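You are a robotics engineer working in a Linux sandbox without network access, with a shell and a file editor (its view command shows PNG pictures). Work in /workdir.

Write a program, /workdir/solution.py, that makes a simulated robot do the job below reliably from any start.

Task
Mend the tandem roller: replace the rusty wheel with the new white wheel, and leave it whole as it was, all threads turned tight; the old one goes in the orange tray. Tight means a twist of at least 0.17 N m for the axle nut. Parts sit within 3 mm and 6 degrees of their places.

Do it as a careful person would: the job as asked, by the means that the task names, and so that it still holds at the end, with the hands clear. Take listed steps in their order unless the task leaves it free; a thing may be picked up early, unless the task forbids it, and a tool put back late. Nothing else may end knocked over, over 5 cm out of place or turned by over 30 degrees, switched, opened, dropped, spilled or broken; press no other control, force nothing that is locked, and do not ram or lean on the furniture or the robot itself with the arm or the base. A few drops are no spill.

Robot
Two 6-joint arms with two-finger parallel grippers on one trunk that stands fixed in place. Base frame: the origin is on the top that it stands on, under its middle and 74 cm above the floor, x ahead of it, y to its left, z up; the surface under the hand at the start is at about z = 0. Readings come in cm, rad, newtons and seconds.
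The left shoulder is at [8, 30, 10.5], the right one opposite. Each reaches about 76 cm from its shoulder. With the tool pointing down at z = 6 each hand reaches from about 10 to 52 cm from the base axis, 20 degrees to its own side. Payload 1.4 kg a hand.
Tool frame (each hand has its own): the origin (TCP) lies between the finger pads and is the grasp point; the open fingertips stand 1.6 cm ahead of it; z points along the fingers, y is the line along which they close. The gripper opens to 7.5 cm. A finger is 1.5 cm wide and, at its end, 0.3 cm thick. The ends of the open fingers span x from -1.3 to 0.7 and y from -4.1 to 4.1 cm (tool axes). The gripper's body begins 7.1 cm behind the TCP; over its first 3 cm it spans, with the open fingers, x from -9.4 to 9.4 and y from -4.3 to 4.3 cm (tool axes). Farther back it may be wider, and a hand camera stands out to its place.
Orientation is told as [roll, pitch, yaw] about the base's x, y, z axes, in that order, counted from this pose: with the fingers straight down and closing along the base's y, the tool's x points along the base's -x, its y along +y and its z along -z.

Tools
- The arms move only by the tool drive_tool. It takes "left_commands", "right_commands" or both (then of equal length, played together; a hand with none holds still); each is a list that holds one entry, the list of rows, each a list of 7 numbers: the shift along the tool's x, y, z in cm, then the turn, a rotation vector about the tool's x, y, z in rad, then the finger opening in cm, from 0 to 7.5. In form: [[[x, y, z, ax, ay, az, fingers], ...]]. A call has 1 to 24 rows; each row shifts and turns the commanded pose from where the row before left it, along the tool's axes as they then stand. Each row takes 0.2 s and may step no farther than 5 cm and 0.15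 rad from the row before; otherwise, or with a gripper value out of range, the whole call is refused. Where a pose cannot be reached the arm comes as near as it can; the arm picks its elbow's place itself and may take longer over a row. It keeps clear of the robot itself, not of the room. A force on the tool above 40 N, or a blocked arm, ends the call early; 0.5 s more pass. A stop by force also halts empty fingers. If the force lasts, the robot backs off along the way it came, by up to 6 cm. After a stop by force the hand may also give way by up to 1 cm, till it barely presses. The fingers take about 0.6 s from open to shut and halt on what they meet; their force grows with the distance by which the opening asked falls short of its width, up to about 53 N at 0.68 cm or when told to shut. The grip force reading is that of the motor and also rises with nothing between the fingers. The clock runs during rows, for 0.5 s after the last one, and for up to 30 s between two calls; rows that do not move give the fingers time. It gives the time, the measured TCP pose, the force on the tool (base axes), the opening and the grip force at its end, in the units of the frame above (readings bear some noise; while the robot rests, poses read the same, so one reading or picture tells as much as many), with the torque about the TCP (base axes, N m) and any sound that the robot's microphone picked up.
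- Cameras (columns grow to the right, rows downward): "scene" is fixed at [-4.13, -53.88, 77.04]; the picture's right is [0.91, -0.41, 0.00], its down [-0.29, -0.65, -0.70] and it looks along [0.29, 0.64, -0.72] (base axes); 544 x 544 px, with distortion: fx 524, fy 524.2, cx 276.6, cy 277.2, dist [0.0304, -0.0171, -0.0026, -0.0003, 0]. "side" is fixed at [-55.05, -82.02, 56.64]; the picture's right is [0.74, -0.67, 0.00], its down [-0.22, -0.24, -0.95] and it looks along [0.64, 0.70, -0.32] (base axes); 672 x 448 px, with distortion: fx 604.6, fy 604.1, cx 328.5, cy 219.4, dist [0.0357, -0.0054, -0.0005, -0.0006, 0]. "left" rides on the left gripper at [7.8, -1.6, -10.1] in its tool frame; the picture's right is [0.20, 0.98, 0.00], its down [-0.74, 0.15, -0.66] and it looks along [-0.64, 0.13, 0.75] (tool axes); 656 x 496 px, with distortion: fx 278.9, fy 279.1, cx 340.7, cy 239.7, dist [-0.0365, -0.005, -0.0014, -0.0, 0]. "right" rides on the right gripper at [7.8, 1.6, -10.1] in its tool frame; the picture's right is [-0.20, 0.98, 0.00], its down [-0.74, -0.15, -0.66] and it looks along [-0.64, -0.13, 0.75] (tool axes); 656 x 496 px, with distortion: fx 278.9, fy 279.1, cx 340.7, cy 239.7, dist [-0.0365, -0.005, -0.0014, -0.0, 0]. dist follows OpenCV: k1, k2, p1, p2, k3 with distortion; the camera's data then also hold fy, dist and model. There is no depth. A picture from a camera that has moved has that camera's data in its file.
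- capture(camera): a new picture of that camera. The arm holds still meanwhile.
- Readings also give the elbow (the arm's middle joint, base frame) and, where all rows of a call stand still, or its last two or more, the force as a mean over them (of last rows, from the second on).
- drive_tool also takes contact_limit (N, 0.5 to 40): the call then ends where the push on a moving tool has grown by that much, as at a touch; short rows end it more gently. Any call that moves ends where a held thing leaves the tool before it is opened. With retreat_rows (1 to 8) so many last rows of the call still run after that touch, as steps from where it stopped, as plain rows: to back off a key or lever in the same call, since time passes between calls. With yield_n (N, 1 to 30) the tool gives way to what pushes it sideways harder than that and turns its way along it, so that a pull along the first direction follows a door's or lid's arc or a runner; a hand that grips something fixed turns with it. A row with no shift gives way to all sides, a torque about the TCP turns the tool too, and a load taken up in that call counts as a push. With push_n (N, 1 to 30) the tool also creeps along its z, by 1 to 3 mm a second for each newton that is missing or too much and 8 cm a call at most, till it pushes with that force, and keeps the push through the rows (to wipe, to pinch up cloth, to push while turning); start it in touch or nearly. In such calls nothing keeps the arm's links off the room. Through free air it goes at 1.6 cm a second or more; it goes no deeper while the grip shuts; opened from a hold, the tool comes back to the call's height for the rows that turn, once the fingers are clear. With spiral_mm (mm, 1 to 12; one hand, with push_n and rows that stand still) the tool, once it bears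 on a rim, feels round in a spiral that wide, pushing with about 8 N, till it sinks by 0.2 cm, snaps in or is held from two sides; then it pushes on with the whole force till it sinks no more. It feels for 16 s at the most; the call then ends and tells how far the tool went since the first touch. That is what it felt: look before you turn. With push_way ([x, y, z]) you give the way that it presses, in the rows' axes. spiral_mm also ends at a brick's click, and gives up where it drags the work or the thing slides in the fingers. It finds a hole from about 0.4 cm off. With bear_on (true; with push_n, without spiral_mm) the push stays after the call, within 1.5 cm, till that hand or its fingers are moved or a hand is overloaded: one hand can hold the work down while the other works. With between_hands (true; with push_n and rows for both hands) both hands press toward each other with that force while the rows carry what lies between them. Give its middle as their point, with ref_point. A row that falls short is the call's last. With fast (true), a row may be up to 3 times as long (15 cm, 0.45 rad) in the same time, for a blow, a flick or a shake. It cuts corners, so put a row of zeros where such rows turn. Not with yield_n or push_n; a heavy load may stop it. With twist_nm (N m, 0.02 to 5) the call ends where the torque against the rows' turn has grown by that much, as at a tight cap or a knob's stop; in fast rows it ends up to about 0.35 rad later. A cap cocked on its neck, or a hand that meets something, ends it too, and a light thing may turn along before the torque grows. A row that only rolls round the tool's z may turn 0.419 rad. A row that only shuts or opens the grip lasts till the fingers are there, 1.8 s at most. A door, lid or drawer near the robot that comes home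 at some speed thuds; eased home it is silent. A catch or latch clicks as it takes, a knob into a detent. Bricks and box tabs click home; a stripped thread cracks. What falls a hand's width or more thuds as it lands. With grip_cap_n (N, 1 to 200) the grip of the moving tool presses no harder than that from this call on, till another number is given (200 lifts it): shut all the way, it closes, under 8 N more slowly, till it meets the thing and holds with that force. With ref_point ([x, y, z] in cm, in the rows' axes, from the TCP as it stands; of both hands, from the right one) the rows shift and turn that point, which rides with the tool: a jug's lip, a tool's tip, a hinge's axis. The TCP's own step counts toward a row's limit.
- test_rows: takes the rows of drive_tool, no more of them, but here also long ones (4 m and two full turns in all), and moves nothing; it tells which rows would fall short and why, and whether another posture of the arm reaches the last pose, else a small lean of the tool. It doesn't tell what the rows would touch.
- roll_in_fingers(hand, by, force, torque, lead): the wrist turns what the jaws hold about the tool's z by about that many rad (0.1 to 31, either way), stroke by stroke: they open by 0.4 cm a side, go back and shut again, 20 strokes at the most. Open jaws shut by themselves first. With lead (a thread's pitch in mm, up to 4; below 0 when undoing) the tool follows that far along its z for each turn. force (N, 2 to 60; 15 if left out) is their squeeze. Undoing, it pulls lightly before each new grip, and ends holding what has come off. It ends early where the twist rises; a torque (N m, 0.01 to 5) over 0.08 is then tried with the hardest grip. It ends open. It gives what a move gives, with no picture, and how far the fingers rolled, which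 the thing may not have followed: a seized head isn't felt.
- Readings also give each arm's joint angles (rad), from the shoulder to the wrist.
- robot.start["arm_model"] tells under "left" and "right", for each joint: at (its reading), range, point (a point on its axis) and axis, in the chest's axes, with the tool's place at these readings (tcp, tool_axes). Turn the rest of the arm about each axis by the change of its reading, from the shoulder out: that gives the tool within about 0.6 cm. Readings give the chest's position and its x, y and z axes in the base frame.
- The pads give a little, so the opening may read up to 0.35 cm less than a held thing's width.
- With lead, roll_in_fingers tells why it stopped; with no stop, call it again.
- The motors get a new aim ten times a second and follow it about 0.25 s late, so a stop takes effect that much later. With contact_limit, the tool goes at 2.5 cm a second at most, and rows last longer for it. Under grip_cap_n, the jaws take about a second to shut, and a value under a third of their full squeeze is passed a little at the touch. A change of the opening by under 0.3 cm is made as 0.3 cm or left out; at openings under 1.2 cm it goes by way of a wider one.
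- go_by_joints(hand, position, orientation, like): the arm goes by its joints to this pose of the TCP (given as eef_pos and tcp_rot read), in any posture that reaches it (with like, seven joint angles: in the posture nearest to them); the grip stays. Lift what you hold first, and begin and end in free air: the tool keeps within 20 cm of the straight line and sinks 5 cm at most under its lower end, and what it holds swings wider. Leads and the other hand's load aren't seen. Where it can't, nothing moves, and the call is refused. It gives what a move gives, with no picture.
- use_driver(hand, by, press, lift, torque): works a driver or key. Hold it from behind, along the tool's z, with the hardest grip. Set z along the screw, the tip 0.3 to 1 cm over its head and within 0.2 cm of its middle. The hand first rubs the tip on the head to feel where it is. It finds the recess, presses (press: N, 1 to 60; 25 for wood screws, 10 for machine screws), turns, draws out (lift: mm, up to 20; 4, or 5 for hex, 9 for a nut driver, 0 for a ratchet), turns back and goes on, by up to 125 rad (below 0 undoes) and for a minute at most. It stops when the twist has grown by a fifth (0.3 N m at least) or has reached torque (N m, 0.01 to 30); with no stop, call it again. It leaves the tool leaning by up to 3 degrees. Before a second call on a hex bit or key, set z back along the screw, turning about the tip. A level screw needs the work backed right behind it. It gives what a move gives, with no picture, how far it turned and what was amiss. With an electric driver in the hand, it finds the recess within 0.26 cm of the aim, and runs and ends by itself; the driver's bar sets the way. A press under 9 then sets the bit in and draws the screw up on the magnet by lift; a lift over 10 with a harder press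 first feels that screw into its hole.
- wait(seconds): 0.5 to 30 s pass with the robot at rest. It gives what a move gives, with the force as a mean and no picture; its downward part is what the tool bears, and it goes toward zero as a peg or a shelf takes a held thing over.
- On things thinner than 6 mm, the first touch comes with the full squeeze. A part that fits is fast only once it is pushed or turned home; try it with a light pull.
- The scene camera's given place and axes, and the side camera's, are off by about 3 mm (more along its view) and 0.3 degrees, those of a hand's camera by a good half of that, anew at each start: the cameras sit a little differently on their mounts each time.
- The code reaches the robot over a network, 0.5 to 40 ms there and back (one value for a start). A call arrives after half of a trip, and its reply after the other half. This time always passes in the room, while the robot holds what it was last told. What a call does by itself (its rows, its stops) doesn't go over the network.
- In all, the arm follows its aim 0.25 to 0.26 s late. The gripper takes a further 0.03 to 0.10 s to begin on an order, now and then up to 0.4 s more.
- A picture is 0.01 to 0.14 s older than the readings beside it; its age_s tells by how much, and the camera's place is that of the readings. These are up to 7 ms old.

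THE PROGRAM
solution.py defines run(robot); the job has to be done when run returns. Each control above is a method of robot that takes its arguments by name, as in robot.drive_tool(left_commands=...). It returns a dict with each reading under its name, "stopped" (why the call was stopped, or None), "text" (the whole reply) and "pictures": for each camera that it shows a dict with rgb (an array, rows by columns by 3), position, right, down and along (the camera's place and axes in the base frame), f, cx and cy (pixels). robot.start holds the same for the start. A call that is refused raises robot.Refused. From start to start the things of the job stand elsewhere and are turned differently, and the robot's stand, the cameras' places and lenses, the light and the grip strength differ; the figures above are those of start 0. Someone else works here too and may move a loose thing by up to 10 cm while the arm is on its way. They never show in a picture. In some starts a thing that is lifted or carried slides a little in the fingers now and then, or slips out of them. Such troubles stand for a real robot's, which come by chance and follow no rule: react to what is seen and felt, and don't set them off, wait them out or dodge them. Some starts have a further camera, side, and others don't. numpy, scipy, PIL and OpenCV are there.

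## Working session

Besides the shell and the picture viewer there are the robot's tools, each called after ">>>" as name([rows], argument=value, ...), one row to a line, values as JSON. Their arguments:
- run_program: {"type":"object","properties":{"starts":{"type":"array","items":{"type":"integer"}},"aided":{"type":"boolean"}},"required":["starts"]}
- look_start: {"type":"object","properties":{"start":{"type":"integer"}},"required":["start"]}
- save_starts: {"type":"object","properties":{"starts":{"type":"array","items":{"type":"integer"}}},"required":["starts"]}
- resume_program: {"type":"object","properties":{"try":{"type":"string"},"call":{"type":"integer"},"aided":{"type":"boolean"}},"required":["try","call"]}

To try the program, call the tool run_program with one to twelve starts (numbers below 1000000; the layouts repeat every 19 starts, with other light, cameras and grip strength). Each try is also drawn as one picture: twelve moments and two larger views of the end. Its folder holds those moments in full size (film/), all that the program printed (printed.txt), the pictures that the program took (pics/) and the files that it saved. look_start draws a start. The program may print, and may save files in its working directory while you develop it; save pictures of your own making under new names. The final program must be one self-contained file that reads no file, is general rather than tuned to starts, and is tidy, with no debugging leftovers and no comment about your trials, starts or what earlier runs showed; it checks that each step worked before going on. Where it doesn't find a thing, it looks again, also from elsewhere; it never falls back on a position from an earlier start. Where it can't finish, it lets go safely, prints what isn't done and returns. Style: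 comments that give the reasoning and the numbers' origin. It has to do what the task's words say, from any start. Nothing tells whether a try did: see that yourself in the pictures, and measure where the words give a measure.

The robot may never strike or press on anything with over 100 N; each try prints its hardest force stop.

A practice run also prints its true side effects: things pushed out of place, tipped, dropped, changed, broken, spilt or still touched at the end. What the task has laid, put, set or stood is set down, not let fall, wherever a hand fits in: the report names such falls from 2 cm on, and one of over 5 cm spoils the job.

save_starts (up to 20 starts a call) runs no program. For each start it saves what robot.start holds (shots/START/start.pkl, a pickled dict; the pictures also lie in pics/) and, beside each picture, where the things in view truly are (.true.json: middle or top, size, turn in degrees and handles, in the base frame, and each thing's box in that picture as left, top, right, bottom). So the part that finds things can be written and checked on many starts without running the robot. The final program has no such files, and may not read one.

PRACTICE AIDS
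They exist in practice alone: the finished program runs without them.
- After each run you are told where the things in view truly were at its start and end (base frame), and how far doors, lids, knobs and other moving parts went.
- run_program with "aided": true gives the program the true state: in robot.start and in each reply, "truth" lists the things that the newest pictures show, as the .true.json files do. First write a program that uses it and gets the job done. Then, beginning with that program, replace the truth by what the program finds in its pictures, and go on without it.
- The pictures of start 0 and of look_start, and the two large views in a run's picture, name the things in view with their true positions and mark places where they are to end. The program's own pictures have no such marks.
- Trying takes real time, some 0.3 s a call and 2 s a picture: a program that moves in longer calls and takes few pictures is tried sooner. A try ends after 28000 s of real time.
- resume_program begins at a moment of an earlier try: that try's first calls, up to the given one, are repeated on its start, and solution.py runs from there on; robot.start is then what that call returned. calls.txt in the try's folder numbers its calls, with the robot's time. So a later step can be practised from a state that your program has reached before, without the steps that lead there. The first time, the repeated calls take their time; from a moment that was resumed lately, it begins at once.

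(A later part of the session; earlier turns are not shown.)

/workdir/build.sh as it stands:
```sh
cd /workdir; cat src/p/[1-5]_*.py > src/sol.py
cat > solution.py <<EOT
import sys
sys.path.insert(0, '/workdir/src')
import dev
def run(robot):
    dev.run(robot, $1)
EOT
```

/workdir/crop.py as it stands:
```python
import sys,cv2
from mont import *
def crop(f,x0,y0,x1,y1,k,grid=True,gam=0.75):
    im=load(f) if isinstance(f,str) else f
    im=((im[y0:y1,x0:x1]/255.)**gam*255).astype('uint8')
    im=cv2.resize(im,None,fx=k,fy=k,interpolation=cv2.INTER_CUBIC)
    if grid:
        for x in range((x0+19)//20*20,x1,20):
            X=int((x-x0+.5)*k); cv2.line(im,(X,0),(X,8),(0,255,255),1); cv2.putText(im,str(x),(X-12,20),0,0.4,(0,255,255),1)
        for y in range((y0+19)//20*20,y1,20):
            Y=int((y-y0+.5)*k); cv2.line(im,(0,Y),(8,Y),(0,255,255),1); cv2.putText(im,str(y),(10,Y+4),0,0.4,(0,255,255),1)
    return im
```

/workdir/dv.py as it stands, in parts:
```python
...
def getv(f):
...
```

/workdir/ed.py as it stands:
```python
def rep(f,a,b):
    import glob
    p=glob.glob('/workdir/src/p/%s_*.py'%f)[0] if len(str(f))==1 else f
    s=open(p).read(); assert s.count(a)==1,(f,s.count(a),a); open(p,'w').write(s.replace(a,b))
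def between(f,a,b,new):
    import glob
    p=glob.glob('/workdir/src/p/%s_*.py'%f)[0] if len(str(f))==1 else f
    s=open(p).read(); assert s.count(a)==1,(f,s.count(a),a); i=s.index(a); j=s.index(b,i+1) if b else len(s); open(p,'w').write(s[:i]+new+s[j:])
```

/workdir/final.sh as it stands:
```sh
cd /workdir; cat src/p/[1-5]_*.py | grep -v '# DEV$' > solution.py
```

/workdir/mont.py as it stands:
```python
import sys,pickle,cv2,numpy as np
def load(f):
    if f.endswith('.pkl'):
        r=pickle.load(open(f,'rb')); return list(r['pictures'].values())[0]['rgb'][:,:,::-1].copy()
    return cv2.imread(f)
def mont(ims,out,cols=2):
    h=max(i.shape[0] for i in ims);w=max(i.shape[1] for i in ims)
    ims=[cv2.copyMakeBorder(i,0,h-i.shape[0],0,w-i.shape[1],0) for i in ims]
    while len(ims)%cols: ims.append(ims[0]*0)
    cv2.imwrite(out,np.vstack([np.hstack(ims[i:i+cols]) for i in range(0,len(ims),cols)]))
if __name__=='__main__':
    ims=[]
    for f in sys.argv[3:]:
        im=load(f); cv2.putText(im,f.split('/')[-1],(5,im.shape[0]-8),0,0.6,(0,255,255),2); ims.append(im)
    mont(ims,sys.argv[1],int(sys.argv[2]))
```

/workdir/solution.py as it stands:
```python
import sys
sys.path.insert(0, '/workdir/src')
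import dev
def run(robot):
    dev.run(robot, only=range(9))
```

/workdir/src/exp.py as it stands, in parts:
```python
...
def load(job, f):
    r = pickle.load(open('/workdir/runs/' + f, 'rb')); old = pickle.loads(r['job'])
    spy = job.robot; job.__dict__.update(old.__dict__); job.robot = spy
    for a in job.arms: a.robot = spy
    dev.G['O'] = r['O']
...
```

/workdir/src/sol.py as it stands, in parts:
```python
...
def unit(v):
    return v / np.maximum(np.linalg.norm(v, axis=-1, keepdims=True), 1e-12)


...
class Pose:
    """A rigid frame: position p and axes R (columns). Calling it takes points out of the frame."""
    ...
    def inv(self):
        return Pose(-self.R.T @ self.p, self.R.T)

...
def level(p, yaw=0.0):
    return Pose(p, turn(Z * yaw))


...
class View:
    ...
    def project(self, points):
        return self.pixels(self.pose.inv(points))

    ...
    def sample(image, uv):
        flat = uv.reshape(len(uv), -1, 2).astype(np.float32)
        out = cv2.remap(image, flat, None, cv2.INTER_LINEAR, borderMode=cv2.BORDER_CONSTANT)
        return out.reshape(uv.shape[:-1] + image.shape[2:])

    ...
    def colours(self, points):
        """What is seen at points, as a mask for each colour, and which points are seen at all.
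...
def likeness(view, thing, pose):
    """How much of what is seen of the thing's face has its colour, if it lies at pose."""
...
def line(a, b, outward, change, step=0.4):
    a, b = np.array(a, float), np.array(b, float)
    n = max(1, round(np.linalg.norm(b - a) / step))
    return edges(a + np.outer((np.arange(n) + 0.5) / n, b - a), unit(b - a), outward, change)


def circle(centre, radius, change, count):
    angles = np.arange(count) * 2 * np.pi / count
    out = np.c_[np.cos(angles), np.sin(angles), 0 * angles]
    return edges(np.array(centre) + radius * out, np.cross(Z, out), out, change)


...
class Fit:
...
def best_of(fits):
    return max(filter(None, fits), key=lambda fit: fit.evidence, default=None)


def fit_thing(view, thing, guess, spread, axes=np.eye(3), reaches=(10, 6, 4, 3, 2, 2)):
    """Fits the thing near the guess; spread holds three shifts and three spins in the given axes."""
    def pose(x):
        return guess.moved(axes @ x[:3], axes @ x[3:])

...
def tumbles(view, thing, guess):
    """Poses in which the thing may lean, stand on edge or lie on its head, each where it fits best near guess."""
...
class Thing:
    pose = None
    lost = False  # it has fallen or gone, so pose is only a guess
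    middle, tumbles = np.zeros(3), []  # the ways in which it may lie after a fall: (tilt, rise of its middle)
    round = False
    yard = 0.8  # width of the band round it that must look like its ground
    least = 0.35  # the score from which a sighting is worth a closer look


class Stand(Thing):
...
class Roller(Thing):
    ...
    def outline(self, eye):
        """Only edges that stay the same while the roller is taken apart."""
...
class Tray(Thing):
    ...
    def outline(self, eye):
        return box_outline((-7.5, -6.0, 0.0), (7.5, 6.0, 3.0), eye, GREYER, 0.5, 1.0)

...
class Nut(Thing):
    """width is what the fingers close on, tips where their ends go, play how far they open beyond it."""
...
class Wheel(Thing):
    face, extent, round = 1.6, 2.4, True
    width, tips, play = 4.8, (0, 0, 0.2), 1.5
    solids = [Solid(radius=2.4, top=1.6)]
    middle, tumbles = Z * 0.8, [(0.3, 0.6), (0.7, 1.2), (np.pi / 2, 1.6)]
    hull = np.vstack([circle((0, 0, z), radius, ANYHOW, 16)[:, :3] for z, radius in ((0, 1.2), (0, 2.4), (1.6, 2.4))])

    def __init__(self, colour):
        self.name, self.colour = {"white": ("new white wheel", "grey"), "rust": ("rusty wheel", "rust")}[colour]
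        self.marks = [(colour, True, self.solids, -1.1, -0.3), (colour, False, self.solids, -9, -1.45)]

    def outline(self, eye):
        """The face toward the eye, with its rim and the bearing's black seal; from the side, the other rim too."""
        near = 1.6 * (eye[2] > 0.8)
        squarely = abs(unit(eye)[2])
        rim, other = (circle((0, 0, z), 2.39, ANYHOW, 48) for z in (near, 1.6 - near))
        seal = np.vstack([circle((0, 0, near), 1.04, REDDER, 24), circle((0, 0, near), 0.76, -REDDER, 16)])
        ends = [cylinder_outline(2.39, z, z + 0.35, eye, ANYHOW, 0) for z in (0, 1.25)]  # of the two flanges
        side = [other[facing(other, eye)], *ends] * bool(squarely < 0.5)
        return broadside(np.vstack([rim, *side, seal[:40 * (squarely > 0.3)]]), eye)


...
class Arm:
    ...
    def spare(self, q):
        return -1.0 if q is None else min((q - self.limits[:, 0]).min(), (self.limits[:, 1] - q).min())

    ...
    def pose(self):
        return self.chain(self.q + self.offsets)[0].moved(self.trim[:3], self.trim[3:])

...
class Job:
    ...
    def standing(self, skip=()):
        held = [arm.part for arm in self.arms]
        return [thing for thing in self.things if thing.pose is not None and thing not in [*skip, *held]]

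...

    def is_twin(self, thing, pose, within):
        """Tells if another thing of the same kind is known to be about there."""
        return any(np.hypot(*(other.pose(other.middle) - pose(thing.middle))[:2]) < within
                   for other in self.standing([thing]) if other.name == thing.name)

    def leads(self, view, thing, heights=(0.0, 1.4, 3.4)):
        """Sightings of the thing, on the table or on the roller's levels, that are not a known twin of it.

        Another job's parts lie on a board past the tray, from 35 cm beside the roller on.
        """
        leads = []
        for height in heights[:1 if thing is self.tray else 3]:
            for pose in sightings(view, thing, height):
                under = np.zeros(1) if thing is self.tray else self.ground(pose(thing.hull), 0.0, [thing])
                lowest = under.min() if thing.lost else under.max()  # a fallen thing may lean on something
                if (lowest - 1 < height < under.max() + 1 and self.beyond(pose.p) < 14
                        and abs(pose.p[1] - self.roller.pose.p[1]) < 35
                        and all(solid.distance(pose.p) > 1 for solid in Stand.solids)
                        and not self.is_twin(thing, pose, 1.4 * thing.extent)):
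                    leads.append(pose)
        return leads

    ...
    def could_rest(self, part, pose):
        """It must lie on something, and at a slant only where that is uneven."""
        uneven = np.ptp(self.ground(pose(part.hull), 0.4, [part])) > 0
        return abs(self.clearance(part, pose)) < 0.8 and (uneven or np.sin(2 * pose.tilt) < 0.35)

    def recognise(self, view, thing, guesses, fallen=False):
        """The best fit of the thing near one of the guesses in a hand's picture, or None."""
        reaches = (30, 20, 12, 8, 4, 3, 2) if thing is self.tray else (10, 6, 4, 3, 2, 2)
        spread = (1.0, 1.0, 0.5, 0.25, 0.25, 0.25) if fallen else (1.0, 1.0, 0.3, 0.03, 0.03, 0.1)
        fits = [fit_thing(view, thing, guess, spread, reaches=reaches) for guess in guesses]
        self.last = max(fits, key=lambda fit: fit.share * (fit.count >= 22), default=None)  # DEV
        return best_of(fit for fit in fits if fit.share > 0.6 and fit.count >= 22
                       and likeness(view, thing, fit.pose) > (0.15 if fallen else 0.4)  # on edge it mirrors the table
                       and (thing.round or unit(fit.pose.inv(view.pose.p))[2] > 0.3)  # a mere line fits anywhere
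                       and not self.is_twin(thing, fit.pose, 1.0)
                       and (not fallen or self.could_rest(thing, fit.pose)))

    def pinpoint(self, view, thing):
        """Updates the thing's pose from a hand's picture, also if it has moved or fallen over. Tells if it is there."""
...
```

```bash
cd /workdir; export OMP_NUM_THREADS=1 OPENBLAS_NUM_THREADS=1; cat > tmp/ph2.py <<'EOF'
import sys,re,glob,time; sys.path.insert(0,'/workdir')
from dv import *
import sol
R=pickle.load(open(sys.argv[1],'rb'))
rows=[]
for f,name,tr,fits in R:
    if not fits: continue
    v=getv(f); job=v.job
    thing={'new white wheel':job.spare,'rusty wheel':job.rusty,'axle nut':job.nuts[0]}[name]
    seenp=[]
    for fit in sorted(fits,key=lambda f:-f.evidence):
        m=v.O.inv(fit.pose(thing.middle))
        if any(np.linalg.norm(m-q)<1.0 for q in seenp): continue
        seenp.append(m)
        d=[np.hypot(*(m-t)[:2]) for t,_ in tr]; k=int(np.argmin(d)) if d else 0
        tl=np.degrees(fit.pose.tilt)
        lab='ph' if not d or d[k]>thing.extent+1 else ('ok' if d[k]<1 and abs(tl-min(tr[k][1],180-tr[k][1]))<15 else 'near')
        goal,miss,found,rw,normal=fit.dbg; uv=goal+miss[:,None]*normal
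        st=np.abs(v.sample(v.rgb,goal+1*normal)-v.sample(v.rgb,goal-1*normal)).mean(1)/2
        tol=max(0.7,0.055*v.f[0]/np.linalg.norm(v.pose.inv(fit.pose.p)))
        good=found&(np.abs(miss)<tol)
        nall=len(thing.outline(fit.pose.inv(v.pose.p)))
        # ring
        hull=cv2.convexHull(v.project(fit.pose(thing.hull)).round().astype(np.int32))
        im=np.zeros(v.free.shape,np.uint8); cv2.fillConvexPoly(im,hull,1); dist=cv2.distanceTransform(1-im,cv2.DIST_L2,3)
        ratio=np.log((v.rgb+3)/(v.table+3)); light,blue,green=ratio.mean(-1),ratio[...,2]-ratio[...,0],ratio[...,1]-ratio[...,0]
        col={"grey": (light > -0.55) & (blue > 0.09) & (blue < 0.55),"brass": (blue < -0.22) & (green > 0.33 * blue),"rust": (blue > -0.7) & (green < -0.17) & (light < -0.25)}[thing.colour]
        ring=(dist>2)&(dist<7)&(v.free>0); inner=(im>0)&(v.free>0)
        rows.append((lab,f,round(tl),fit.count,fit.share,(good&(st>4)).mean(),(good&(st>7)).mean(),len(miss)/nall,likeness(v,thing,fit.pose),col[inner].mean(),col[ring].mean(),m,fit))
pickle.dump(rows,open(sys.argv[1]+'.rows','wb'))
for lab in ('ok','near','ph'):
    A=np.array([r[2:11] for r in rows if r[0]==lab and r[2]>10],float); print(lab,len(A),'tilt count share s4 s7 vis like inner ring')
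    if len(A): print(np.percentile(A,[0,5,25,50,75,95,100],axis=0))
EOF
python tmp/ph2.py tmp/ph_wheel.pkl
```

```text
ok 88 tilt count share s4 s7 vis like inner ring
[[11.   31.    0.61  0.34  0.22  0.91  0.28  0.41  0.  ]
 [16.   43.35  0.65  0.61  0.5   0.97  0.47  0.52  0.  ]
 [20.   53.5   0.83  0.79  0.7   1.    0.81  0.83  0.  ]
 [89.   68.5   0.9   0.89  0.83  1.    1.    0.87  0.12]
 [90.   84.    0.97  0.96  0.95  1.    1.    0.9   0.34]
 [90.   87.    0.99  0.99  0.98  1.    1.    0.95  0.45]
 [90.   88.    1.    1.    1.    1.03  1.    0.97  0.51]]
near 19 tilt count share s4 s7 vis like inner ring
[[16.   23.    0.6   0.38  0.25  0.73  0.29  0.2   0.12]
 [17.8  27.5   0.61  0.45  0.34  0.94  0.32  0.31  0.21]
 [37.   30.    0.62  0.55  0.53  1.    0.51  0.43  0.26]
 [82.   32.    0.65  0.58  0.56  1.    0.6   0.52  0.39]
 [87.5  35.5   0.7   0.64  0.62  1.    0.94  0.77  0.52]
 [88.1  55.2   0.74  0.72  0.69  1.    1.    0.94  0.62]
 [89.   57.    0.86  0.84  0.82  1.    1.    0.94  0.65]]
ph 76 tilt count share s4 s7 vis like inner ring
[[36.   29.    0.6   0.46  0.44  0.84  0.18  0.15  0.1 ]
 [37.   30.    0.62  0.52  0.47  0.92  0.31  0.28  0.23]
 [80.   31.    0.64  0.6   0.57  1.    0.74  0.79  0.37]
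 [86.5  32.    0.67  0.62  0.61  1.    1.    0.97  0.48]
 [89.   35.    0.73  0.67  0.66  1.    1.    1.    0.63]
 [90.   38.    0.8   0.74  0.74  1.    1.    1.    0.66]
 [90.   42.    0.88  0.85  0.85  1.    1.    1.    0.72]]
```

```bash
cd /workdir; export OMP_NUM_THREADS=1 OPENBLAS_NUM_THREADS=1; cat > tmp/ph3.py <<'EOF'
import sys; sys.path.insert(0,'/workdir')
from dv import *
rows=pickle.load(open(sys.argv[1]+'.rows','rb'))
rows=[r for r in rows if r[2]>10]
import matplotlib; matplotlib.use('Agg'); import matplotlib.pyplot as plt
EOF
python -c "import matplotlib" 2>&1 | tail -1; cat > tmp/ph3.py <<'EOF'
import sys; sys.path.insert(0,'/workdir')
from dv import *
rows=pickle.load(open(sys.argv[1]+'.rows','rb'))
rows=[r for r in rows if r[2]>10]
ims=[]
def ring2(v,thing,pose,k):
    m=pose(thing.middle); z=unit(v.pose.p-m); x=unit(np.cross(z,(1,2,.1))); y=np.cross(z,x); a=np.arange(48)*np.pi/24
    masks,seen=v.colours(m+thing.extent*k*(np.outer(np.cos(a),x)+np.outer(np.sin(a),y)))
    return (masks[thing.colour]&seen).sum()/max(seen.sum(),10)
def ring3(v,thing,pose,d):
    r=thing.outline(pose.inv(v.pose.p)); r=r[np.hypot(r[:,0],r[:,1])>0.5*thing.extent]
    masks,seen=v.colours(pose(r[:,:3]+d*r[:,6:9]))
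    return (masks[thing.colour]&seen).sum()/max(seen.sum(),10)
F=[];last=None
for r in rows:
    if r[1]!=last: v=getv(r[1]); last=r[1]
    thing=Nut() if 'nut' in sys.argv[1] else Wheel('white')
    F.append((r[10],ring2(v,thing,r[12].pose,1.3),ring3(v,thing,r[12].pose,0.4)))
F=np.array(F)
for j,(xs,ys) in enumerate([(F[:,0],[r[4] for r in rows]),(F[:,1],[r[4] for r in rows]),(F[:,2],[r[4] for r in rows]),([r[3]/100 for r in rows],[r[4] for r in rows])]):
    im=np.full((450,450,3),255,np.uint8)
    for t in np.arange(0,1.01,.1): cv2.line(im,(int(20+t*400),0),(int(20+t*400),450),(220,)*3); cv2.line(im,(0,int(430-t*1000)),(450,int(430-t*1000)),(220,)*3)
    for r,x,y in zip(rows,xs,ys): cv2.circle(im,(int(20+x*400),int(430-(y-.6)*1000)),3,{'ok':(0,160,0),'near':(255,128,0),'ph':(0,0,255)}[r[0]],-1)
    ims.append(im)
cv2.imwrite('tmp/ph.png',np.hstack(ims))
EOF
python tmp/ph3.py tmp/ph_wheel.pkl
```

```text
ModuleNotFoundError: No module named 'matplotlib'
```

View /workdir/tmp/ph.png

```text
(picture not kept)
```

```bash
cd /workdir; export OMP_NUM_THREADS=1 OPENBLAS_NUM_THREADS=1; cat > tmp/ph4.py <<'EOF'
import sys,re,glob,time; sys.path.insert(0,'/workdir')
from dv import *
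import sol
from multiprocessing import Pool
cases=[(c[0],c[1]) for c in pickle.load(open('tmp/edge_cases.pkl','rb'))][::3]
neg=[f for f in sorted(glob.glob('runs/046_start408/v0*_[lr]*.pkl')) if int(f.split('/v')[1][:4]) in list(range(180,330))]
cases+=[(f,None) for f in neg[:40]]
def one(c):
    f,g=c
    v=getv(f); job=v.job
    for a in job.arms: a.__dict__.setdefault('mishaps',[])
    if g is None:
        thing=job.nuts[0]; thing.pose=level(v.pose.p*(1,1,0)+8*unit(v.pose.R[:,2]*(1,1,0)))
        tr=[(np.array([-8.6,4.1,.7]),0),(np.array([-8.8,-4.2,.7]),0)]
    else:
        thing=min(job.nuts,key=lambda n: 99 if n.pose is None else np.hypot(*(v.O.inv(n.pose.p)-g)[:2]))
        tr=[(np.array(t['centre'])-v.r['O'],t['tilt']) for t in v.r['truth'] if t['name']=='axle nut' and 'centre' in t]
    thing.lost=True
    guesses=[level(thing.pose(thing.middle), thing.pose.yaw) * Pose(-thing.middle)]+sorted(job.leads(v, thing), key=thing.pose.apart)[:4]
    out=[]
    for gi,g in enumerate(guesses):
        for p in tumbles(v,thing,g):
            fit=fit_thing(v,thing,p,(1.0, 1.0, 0.5, 0.25, 0.25, 0.25))
            if fit.share>0.6 and fit.count>=22 and likeness(v,thing,fit.pose)>0.15 and not job.is_twin(thing,fit.pose,1.0) and job.could_rest(thing,fit.pose):
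                out.append(fit)
    return f,'axle nut',tr,out
if __name__=='__main__':
    cv2.setNumThreads(1)
    with Pool(2) as p: R=p.map(one,cases,2)
    pickle.dump(R,open('tmp/ph_nut.pkl','wb'))
EOF
timeout 560 python tmp/ph4.py
```

```text
(no output)
```

```bash
cd /workdir; export OMP_NUM_THREADS=1 OPENBLAS_NUM_THREADS=1; python tmp/ph2.py tmp/ph_nut.pkl; python tmp/ph3.py tmp/ph_nut.pkl; python - <<'EOF'
import sys; sys.path.insert(0,'/workdir')
from dv import *
rows=pickle.load(open('tmp/ph_nut.pkl.rows','rb'))
for r in rows:
    if r[0]=='ph' and r[4]>.65: print(r[1][5:],r[2],r[3],np.round(r[4:11],2),r[11])
EOF
```

```text
ok 107 tilt count share s4 s7 vis like inner ring
[[29.   23.    0.64  0.25  0.    0.78  0.85  0.76  0.  ]
 [45.6  26.3   0.75  0.62  0.11  0.95  0.98  0.9   0.  ]
 [86.   32.    0.86  0.79  0.32  1.    1.    0.93  0.  ]
 [87.   33.    0.94  0.88  0.46  1.    1.    0.96  0.  ]
 [89.   41.5   0.97  0.94  0.66  1.    1.    0.98  0.  ]
 [90.   54.7   1.    1.    0.84  1.    1.    0.99  0.01]
 [90.   66.    1.    1.    0.96  1.04  1.    1.    0.04]]
near 20 tilt count share s4 s7 vis like inner ring
[[14.   22.    0.61  0.53  0.16  0.52  0.96  0.75  0.  ]
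 [14.95 23.9   0.62  0.55  0.19  0.95  0.98  0.79  0.  ]
 [19.5  26.75  0.7   0.65  0.43  1.    1.    0.88  0.  ]
 [54.5  28.5   0.76  0.72  0.5   1.    1.    0.9   0.  ]
 [85.   35.    0.83  0.8   0.55  1.    1.    0.96  0.01]
 [88.1  47.4   0.92  0.89  0.86  1.    1.    0.99  0.11]
 [90.   55.    0.97  0.92  0.92  1.03  1.    0.99  0.14]]
ph 9 tilt count share s4 s7 vis like inner ring
[[11.   22.    0.6   0.6   0.48  0.38  0.98  0.85  0.  ]
 [13.4  22.4   0.6   0.6   0.49  0.4   0.99  0.88  0.  ]
 [29.   25.    0.61  0.61  0.53  0.44  1.    0.93  0.  ]
 [56.   32.    0.66  0.66  0.55  0.85  1.    0.94  0.01]
 [76.   37.    0.79  0.79  0.62  1.    1.    0.96  0.05]
 [85.   40.    0.9   0.87  0.74  1.    1.    0.96  0.1 ]
 [85.   40.    0.92  0.88  0.8   1.    1.    0.96  0.11]]
042_start323/v0519_left.pkl 56 40 [0.71 0.7  0.48 1.   1.   0.96 0.01] [2.42 3.44 2.65]
042_start327/v0634_left.pkl 85 22 [0.79 0.79 0.64 0.42 1.   0.85 0.  ] [ 3.97 -3.88  2.75]
042_start335/v0383_left.pkl 55 23 [0.92 0.88 0.8  0.38 1.   0.93 0.  ] [2.71 3.65 2.66]
042_start335/v0460_left.pkl 17 25 [0.86 0.86 0.62 0.44 1.   0.94 0.  ] [2.63 4.61 2.47]
042_start335/v0460_left.pkl 10 26 [0.81 0.78 0.62 0.48 1.   0.94 0.  ] [3.49 4.97 1.88]
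043_start323/v0149_left.pkl 85 37 [0.66 0.66 0.54 0.85 1.   0.94 0.  ] [2.26 3.13 2.71]
```

View /workdir/tmp/ph.png

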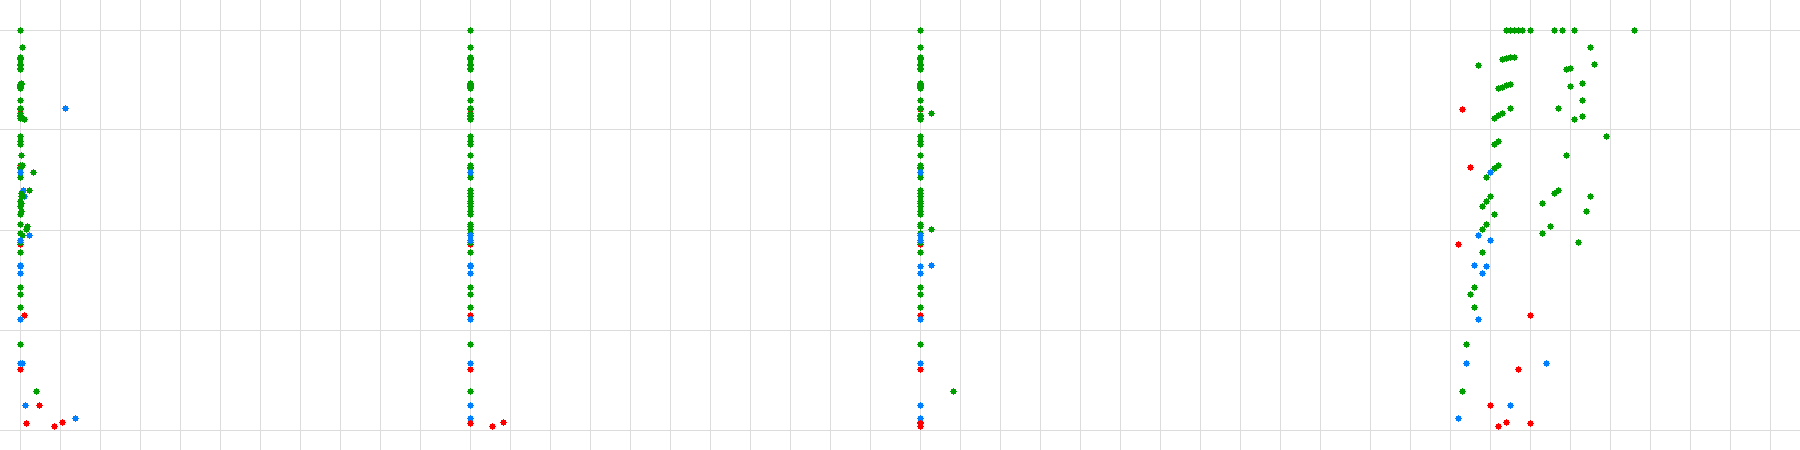

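```bash
cd /workdir; export OMP_NUM_THREADS=1 OPENBLAS_NUM_THREADS=1; python - <<'EOF'
import sys; sys.path.insert(0,'/workdir')
from ed import *
rep(3,'''    least = 0.35  # the score from which a sighting is worth a closer look
''','''    least = 0.35  # the score from which a sighting is worth a closer look
    proof = 22  # so many samples of its outline must lie on edges before it counts as fallen over
''')
rep(3,'''    middle, tumbles = Z * 0.8, [(0.3, 0.6), (0.7, 1.2), (np.pi / 2, 1.6)]
''','''    middle, tumbles = Z * 0.8, [(0.3, 0.6), (0.7, 1.2), (np.pi / 2, 1.6)]
    proof = 44  # from the side its 48 samples make a mere box, most of which any two straight edges would fit
''')
rep(5,"return best_of(fit for fit in fits if fit.share > 0.6 and fit.count >= 22\n","return best_of(fit for fit in fits if fit.share > 0.6 and fit.count >= (thing.proof if fallen else 22)\n")
EOF
sh build.sh ""; cat > tmp/k2.py <<'EOF'
import sys,re,glob,time; sys.path.insert(0,'/workdir')
from dv import *
from multiprocessing import Pool
def one(f):
    v=getv(f); job=v.job
    if job.spare.pose is None or any(a.part for a in job.arms): return f,'-'
    job.spare.lost=True; job.spare.pose=level(job.spare.pose.p*(1,1,0))
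    ok=job.pinpoint(v,job.spare)
    return f,ok and (v.O.inv(job.spare.pose.p),round(np.degrees(job.spare.pose.tilt)))
if __name__=='__main__':
    cv2.setNumThreads(1)
    with Pool(2) as p:
        for r in p.map(one,[f for f in sorted(glob.glob('runs/046_start408/v0*_[lr]*.pkl')) if int(f.split('/v')[1][:4]) in [13]+list(range(180,370))],1):
            if r[1]: print(r)
EOF
time python tmp/k2.py
```

```text
('runs/046_start408/v0304_right.pkl', (array([-1.25,  1.9 ,  3.52]), 8))
real	1m54.435s
user	3m43.264s
sys	0m0.722s
```

```bash
cd /workdir; export OMP_NUM_THREADS=1 OPENBLAS_NUM_THREADS=1; time timeout 570 python tmp/w4.py L v | cut -c1-170
```

```text
L [(('new white wheel', 'good'), 73), (('new white wheel', 'miss'), 24), (('rusty wheel', 'good'), 10)] 2.8011530038504686
good ('runs/044_start344/v0205_right.pkl', 89, 90, 0.01, [None, None, (49, 0.84)])
good ('runs/044_start344/v0207_right.pkl', 90, 90, 0.03, [None, None, (69, 0.88)])
good ('runs/044_start344/v0209_right.pkl', 90, 90, 0.02, [(69, 0.85), None, (68, 0.84)])
good ('runs/044_start344/v0211_right.pkl', 90, 90, 0.03, [(67, 0.83), None, (68, 0.85)])
good ('runs/044_start344/v0302_left.pkl', 89, 90, 0.07, [None, None, (61, 0.75)])
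good ('runs/044_start344/v0304_left.pkl', 89, 90, 0.08, [(46, 0.88), None, (61, 0.79)])
good ('runs/044_start344/v0306_left.pkl', 89, 90, 0.08, [(49, 0.94), None])
good ('runs/044_start344/v0356_right.pkl', 18, 162, 0.05, [(80, 0.91), None])
good ('runs/044_start344/v0360_right.pkl', 18, 162, 0.1, [(86, 0.98), None])
good ('runs/044_start350/v0223_right.pkl', 90, 90, 0.04, [None, None, (65, 0.83)])
miss ('runs/044_start350/v0225_right.pkl',)
good ('runs/044_start350/v0247_right.pkl', 89, 90, 0.04, [None, None, (49, 0.94)])
miss ('runs/044_start350/v0249_right.pkl',)
good ('runs/044_start350/v0251_right.pkl', 89, 90, 0.05, [None, None, (65, 0.8)])
good ('runs/044_start350/v0253_right.pkl', 90, 90, 0.03, [None, None, (45, 0.9)])
good ('runs/044_start350/v0260_right.pkl', 89, 90, 0.03, [None, None, (52, 1.0)])
miss ('runs/044_start350/v0262_right.pkl',)
good ('runs/044_start350/v0270_left.pkl', 89, 90, 0.04, [(48, 1.0), None])
good ('runs/044_start350/v0272_left.pkl', 89, 90, 0.02, [(71, 0.88), None, (72, 0.89)])
good ('runs/044_start350/v0274_left.pkl', 89, 90, 0.04, [(48, 0.98), None])
good ('runs/044_start350/v0276_left.pkl', 90, 90, 0.06, [(50, 1.0), None])
good ('runs/044_start350/v0278_left.pkl', 89, 90, 0.03, [(50, 1.0), None])
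miss ('runs/044_start350/v0331_left.pkl',)
miss ('runs/044_start350/v0333_left.pkl',)
miss ('runs/044_start350/v0398_left.pkl',)
good ('runs/044_start350/v0512_right.pkl', 90, 90, 0.03, [(48, 0.96), None])
good ('runs/044_start350/v0514_right.pkl', 90, 90, 0.03, [(47, 0.94), None])
miss ('runs/044_start350/v0516_right.pkl',)
good ('runs/044_start350/v0518_right.pkl', 90, 90, 0.03, [(48, 0.96), None])
good ('runs/044_start350/v0520_right.pkl', 90, 90, 0.03, [(45, 0.9), None])
good ('runs/044_start350/v0522_right.pkl', 90, 90, 0.01, [None, None, (46, 0.88)])
good ('runs/044_start350/v0524_right.pkl', 90, 90, 0.04, [(47, 0.94), None])
miss ('runs/044_start350/v0526_right.pkl',)
good ('runs/044_start350/v0528_right.pkl', 90, 90, 0.04, [(45, 0.9), None])
miss ('runs/044_start350/v0581_right.pkl',)
miss ('runs/044_start350/v0583_right.pkl',)
good ('runs/044_start350/v0592_left.pkl', 89, 90, 0.05, [None, None, (82, 0.93)])
miss ('runs/044_start350/v0605_right.pkl',)
miss ('runs/044_start350/v0607_right.pkl',)
miss ('runs/044_start350/v0616_right.pkl',)
good ('runs/044_start350/v0638_right.pkl', 90, 90, 0.1, [None, None, (44, 0.88)])
miss ('runs/044_start350/v0640_right.pkl',)
miss ('runs/044_start350/v0689_right.pkl',)
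miss ('runs/044_start350/v0691_right.pkl',)
miss ('runs/044_start350/v0726_left.pkl',)
miss ('runs/044_start351/v0227_right.pkl',)
good ('runs/044_start351/v0230_right.pkl', 87, 90, 0.11, [None, None, (46, 0.96)])
good ('runs/044_start351/v0232_right.pkl', 87, 90, 0.11, [None, None, (46, 0.96)])
good ('runs/044_start351/v0235_right.pkl', 87, 90, 0.11, [None, None, (48, 1.0)])
good ('runs/044_start351/v0255_left.pkl', 90, 90, 0.02, [None, None, (75, 0.82)])
good ('runs/044_start351/v0257_left.pkl', 90, 90, 0.03, [None, None, (58, 0.83)])
miss ('runs/044_start351/v0261_right.pkl',)
miss ('runs/044_start351/v0263_right.pkl',)
good ('runs/044_start351/v0289_left.pkl', 89, 90, 0.03, [None, None, (65, 0.82)])
good ('runs/044_start351/v0291_left.pkl', 89, 90, 0.03, [None, None, (74, 0.91)])
miss ('runs/044_start351/v0347_right.pkl',)
good ('runs/044_start351/v0364_left.pkl', 90, 90, 0.04, [None, None, (73, 0.78)])
good ('runs/044_start351/v0366_left.pkl', 89, 90, 0.05, [None, None, (58, 0.85)])
good ('runs/044_start351/v0385_left.pkl', 90, 90, 0.06, [None, None, (65, 0.82)])
good ('runs/044_start351/v0387_left.pkl', 90, 90, 0.04, [None, None, (78, 0.93)])
good ('runs/044_start352/v0169_left.pkl', 19, 160, 0.09, [(83, 0.94), None])
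good ('runs/044_start352/v0173_left.pkl', 19, 160, 0.11, [(86, 0.98), None])
good ('runs/044_start352/v0212_left.pkl', 20, 160, 0.04, [(86, 0.98), None])
good ('runs/044_start352/v0217_left.pkl', 20, 160, 0.04, [(84, 0.95), None])
good ('runs/044_start352/v0249_left.pkl', 89, 90, 0.02, [None, None, (75, 0.86)])
good ('runs/044_start352/v0251_left.pkl', 90, 90, 0.06, [None, None, (64, 0.82)])
good ('runs/044_start352/v0254_left.pkl', 89, 90, 0.04, [None, None, (72, 0.86)])
good ('runs/044_start352/v0257_left.pkl', 90, 90, 0.05, [(50, 0.96), None])
good ('runs/044_start352/v0259_left.pkl', 90, 90, 0.05, [(49, 0.94), None])
good ('runs/044_start352/v0268_left.pkl', 90, 90, 0.06, [None, None, (64, 0.82)])
good ('runs/044_start352/v0270_left.pkl', 89, 90, 0.04, [(71, 0.87), None, (73, 0.89)])
good ('runs/044_start352/v0318_left.pkl', 20, 160, 0.05, [None, None, (83, 0.99)])
good ('runs/044_start352/v0320_left.pkl', 19, 160, 0.03, [(88, 1.0), None])
good ('runs/044_start352/v0325_left.pkl', 19, 160, 0.06, [(87, 0.99), None])
good ('runs/044_start352/v0356_left.pkl', 30, 146, 0.1, [None, None, (85, 0.97)])
good ('runs/044_start352/v0358_left.pkl', 34, 146, 0.12, [(82, 0.93), None])
good ('runs/044_start352/v0363_left.pkl', 34, 146, 0.17, [(83, 0.94), None])
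good ('runs/044_start354/v0232_left.pkl', 17, 163, 0.08, [(86, 0.98), None])
good ('runs/044_start354/v0236_left.pkl', 17, 163, 0.08, [(85, 0.97), None])
good ('runs/044_start354/v0269_left.pkl', 90, 90, 0.04, [None, None, (83, 0.92)])
miss ('runs/044_start354/v0271_left.pkl',)
good ('runs/044_start354/v0274_left.pkl', 90, 90, 0.02, [None, None, (83, 0.93)])
good ('runs/044_start354/v0277_left.pkl', 89, 90, 0.01, [(69, 0.84), None, (70, 0.85)])
good ('runs/044_start354/v0279_left.pkl', 90, 90, 0.03, [(68, 0.83), None, (73, 0.89)])
good ('runs/044_start354/v0326_left.pkl', 16, 163, 0.09, [None, None, (87, 0.99)])
good ('runs/044_start354/v0328_left.pkl', 16, 163, 0.14, [(86, 0.98), None])
good ('runs/044_start354/v0332_left.pkl', 16, 163, 0.12, [(82, 0.93), None])
miss ('runs/044_start355/v0213_right.pkl',)
miss ('runs/044_start355/v0215_right.pkl',)
good ('runs/044_start355/v0235_right.pkl', 89, 90, 0.09, [None, None, (51, 0.98)])
good ('runs/044_start355/v0237_right.pkl', 90, 90, 0.08, [(46, 0.92), None])
good ('runs/044_start355/v0239_right.pkl', 90, 90, 0.08, [(46, 0.92), None])
real	2m32.778s
user	4m59.724s
sys	0m1.251s
```

```bash
cd /workdir; export OMP_NUM_THREADS=1 OPENBLAS_NUM_THREADS=1; python - <<'EOF'
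import sys; sys.path.insert(0,'/workdir')
from ed import *
between(5,'    def is_twin(','    def leads(','''    def is_twin(self, thing, pose, within, sight=Z):
        """Tells if another thing of the same kind is known to be about there, as seen along sight."""
        return any(np.linalg.norm(np.cross(other.pose(other.middle) - pose(thing.middle), unit(sight))) < within
                   for other in self.standing([thing]) if other.name == thing.name)

''')
rep(5,"and not self.is_twin(thing, fit.pose, 1.0)","and not self.is_twin(thing, fit.pose, 1.0, view.pose.p - fit.pose(thing.middle))")
EOF
sh build.sh ""; python tmp/k2.py; python tmp/edge4.py
```

```text
Counter({'good': 157, 'wrong': 11, 'miss': 7}) 2.639983643885714
```

```bash
cd /workdir; sh final.sh; grep -n "DEV\|os\.\|open(" solution.py; awk 'length>120{print FILENAME": "FNR}' solution.py; cp solution.py tmp/solution_047.py; cp -r src/p tmp/p_047
```

```text
(no output)
```

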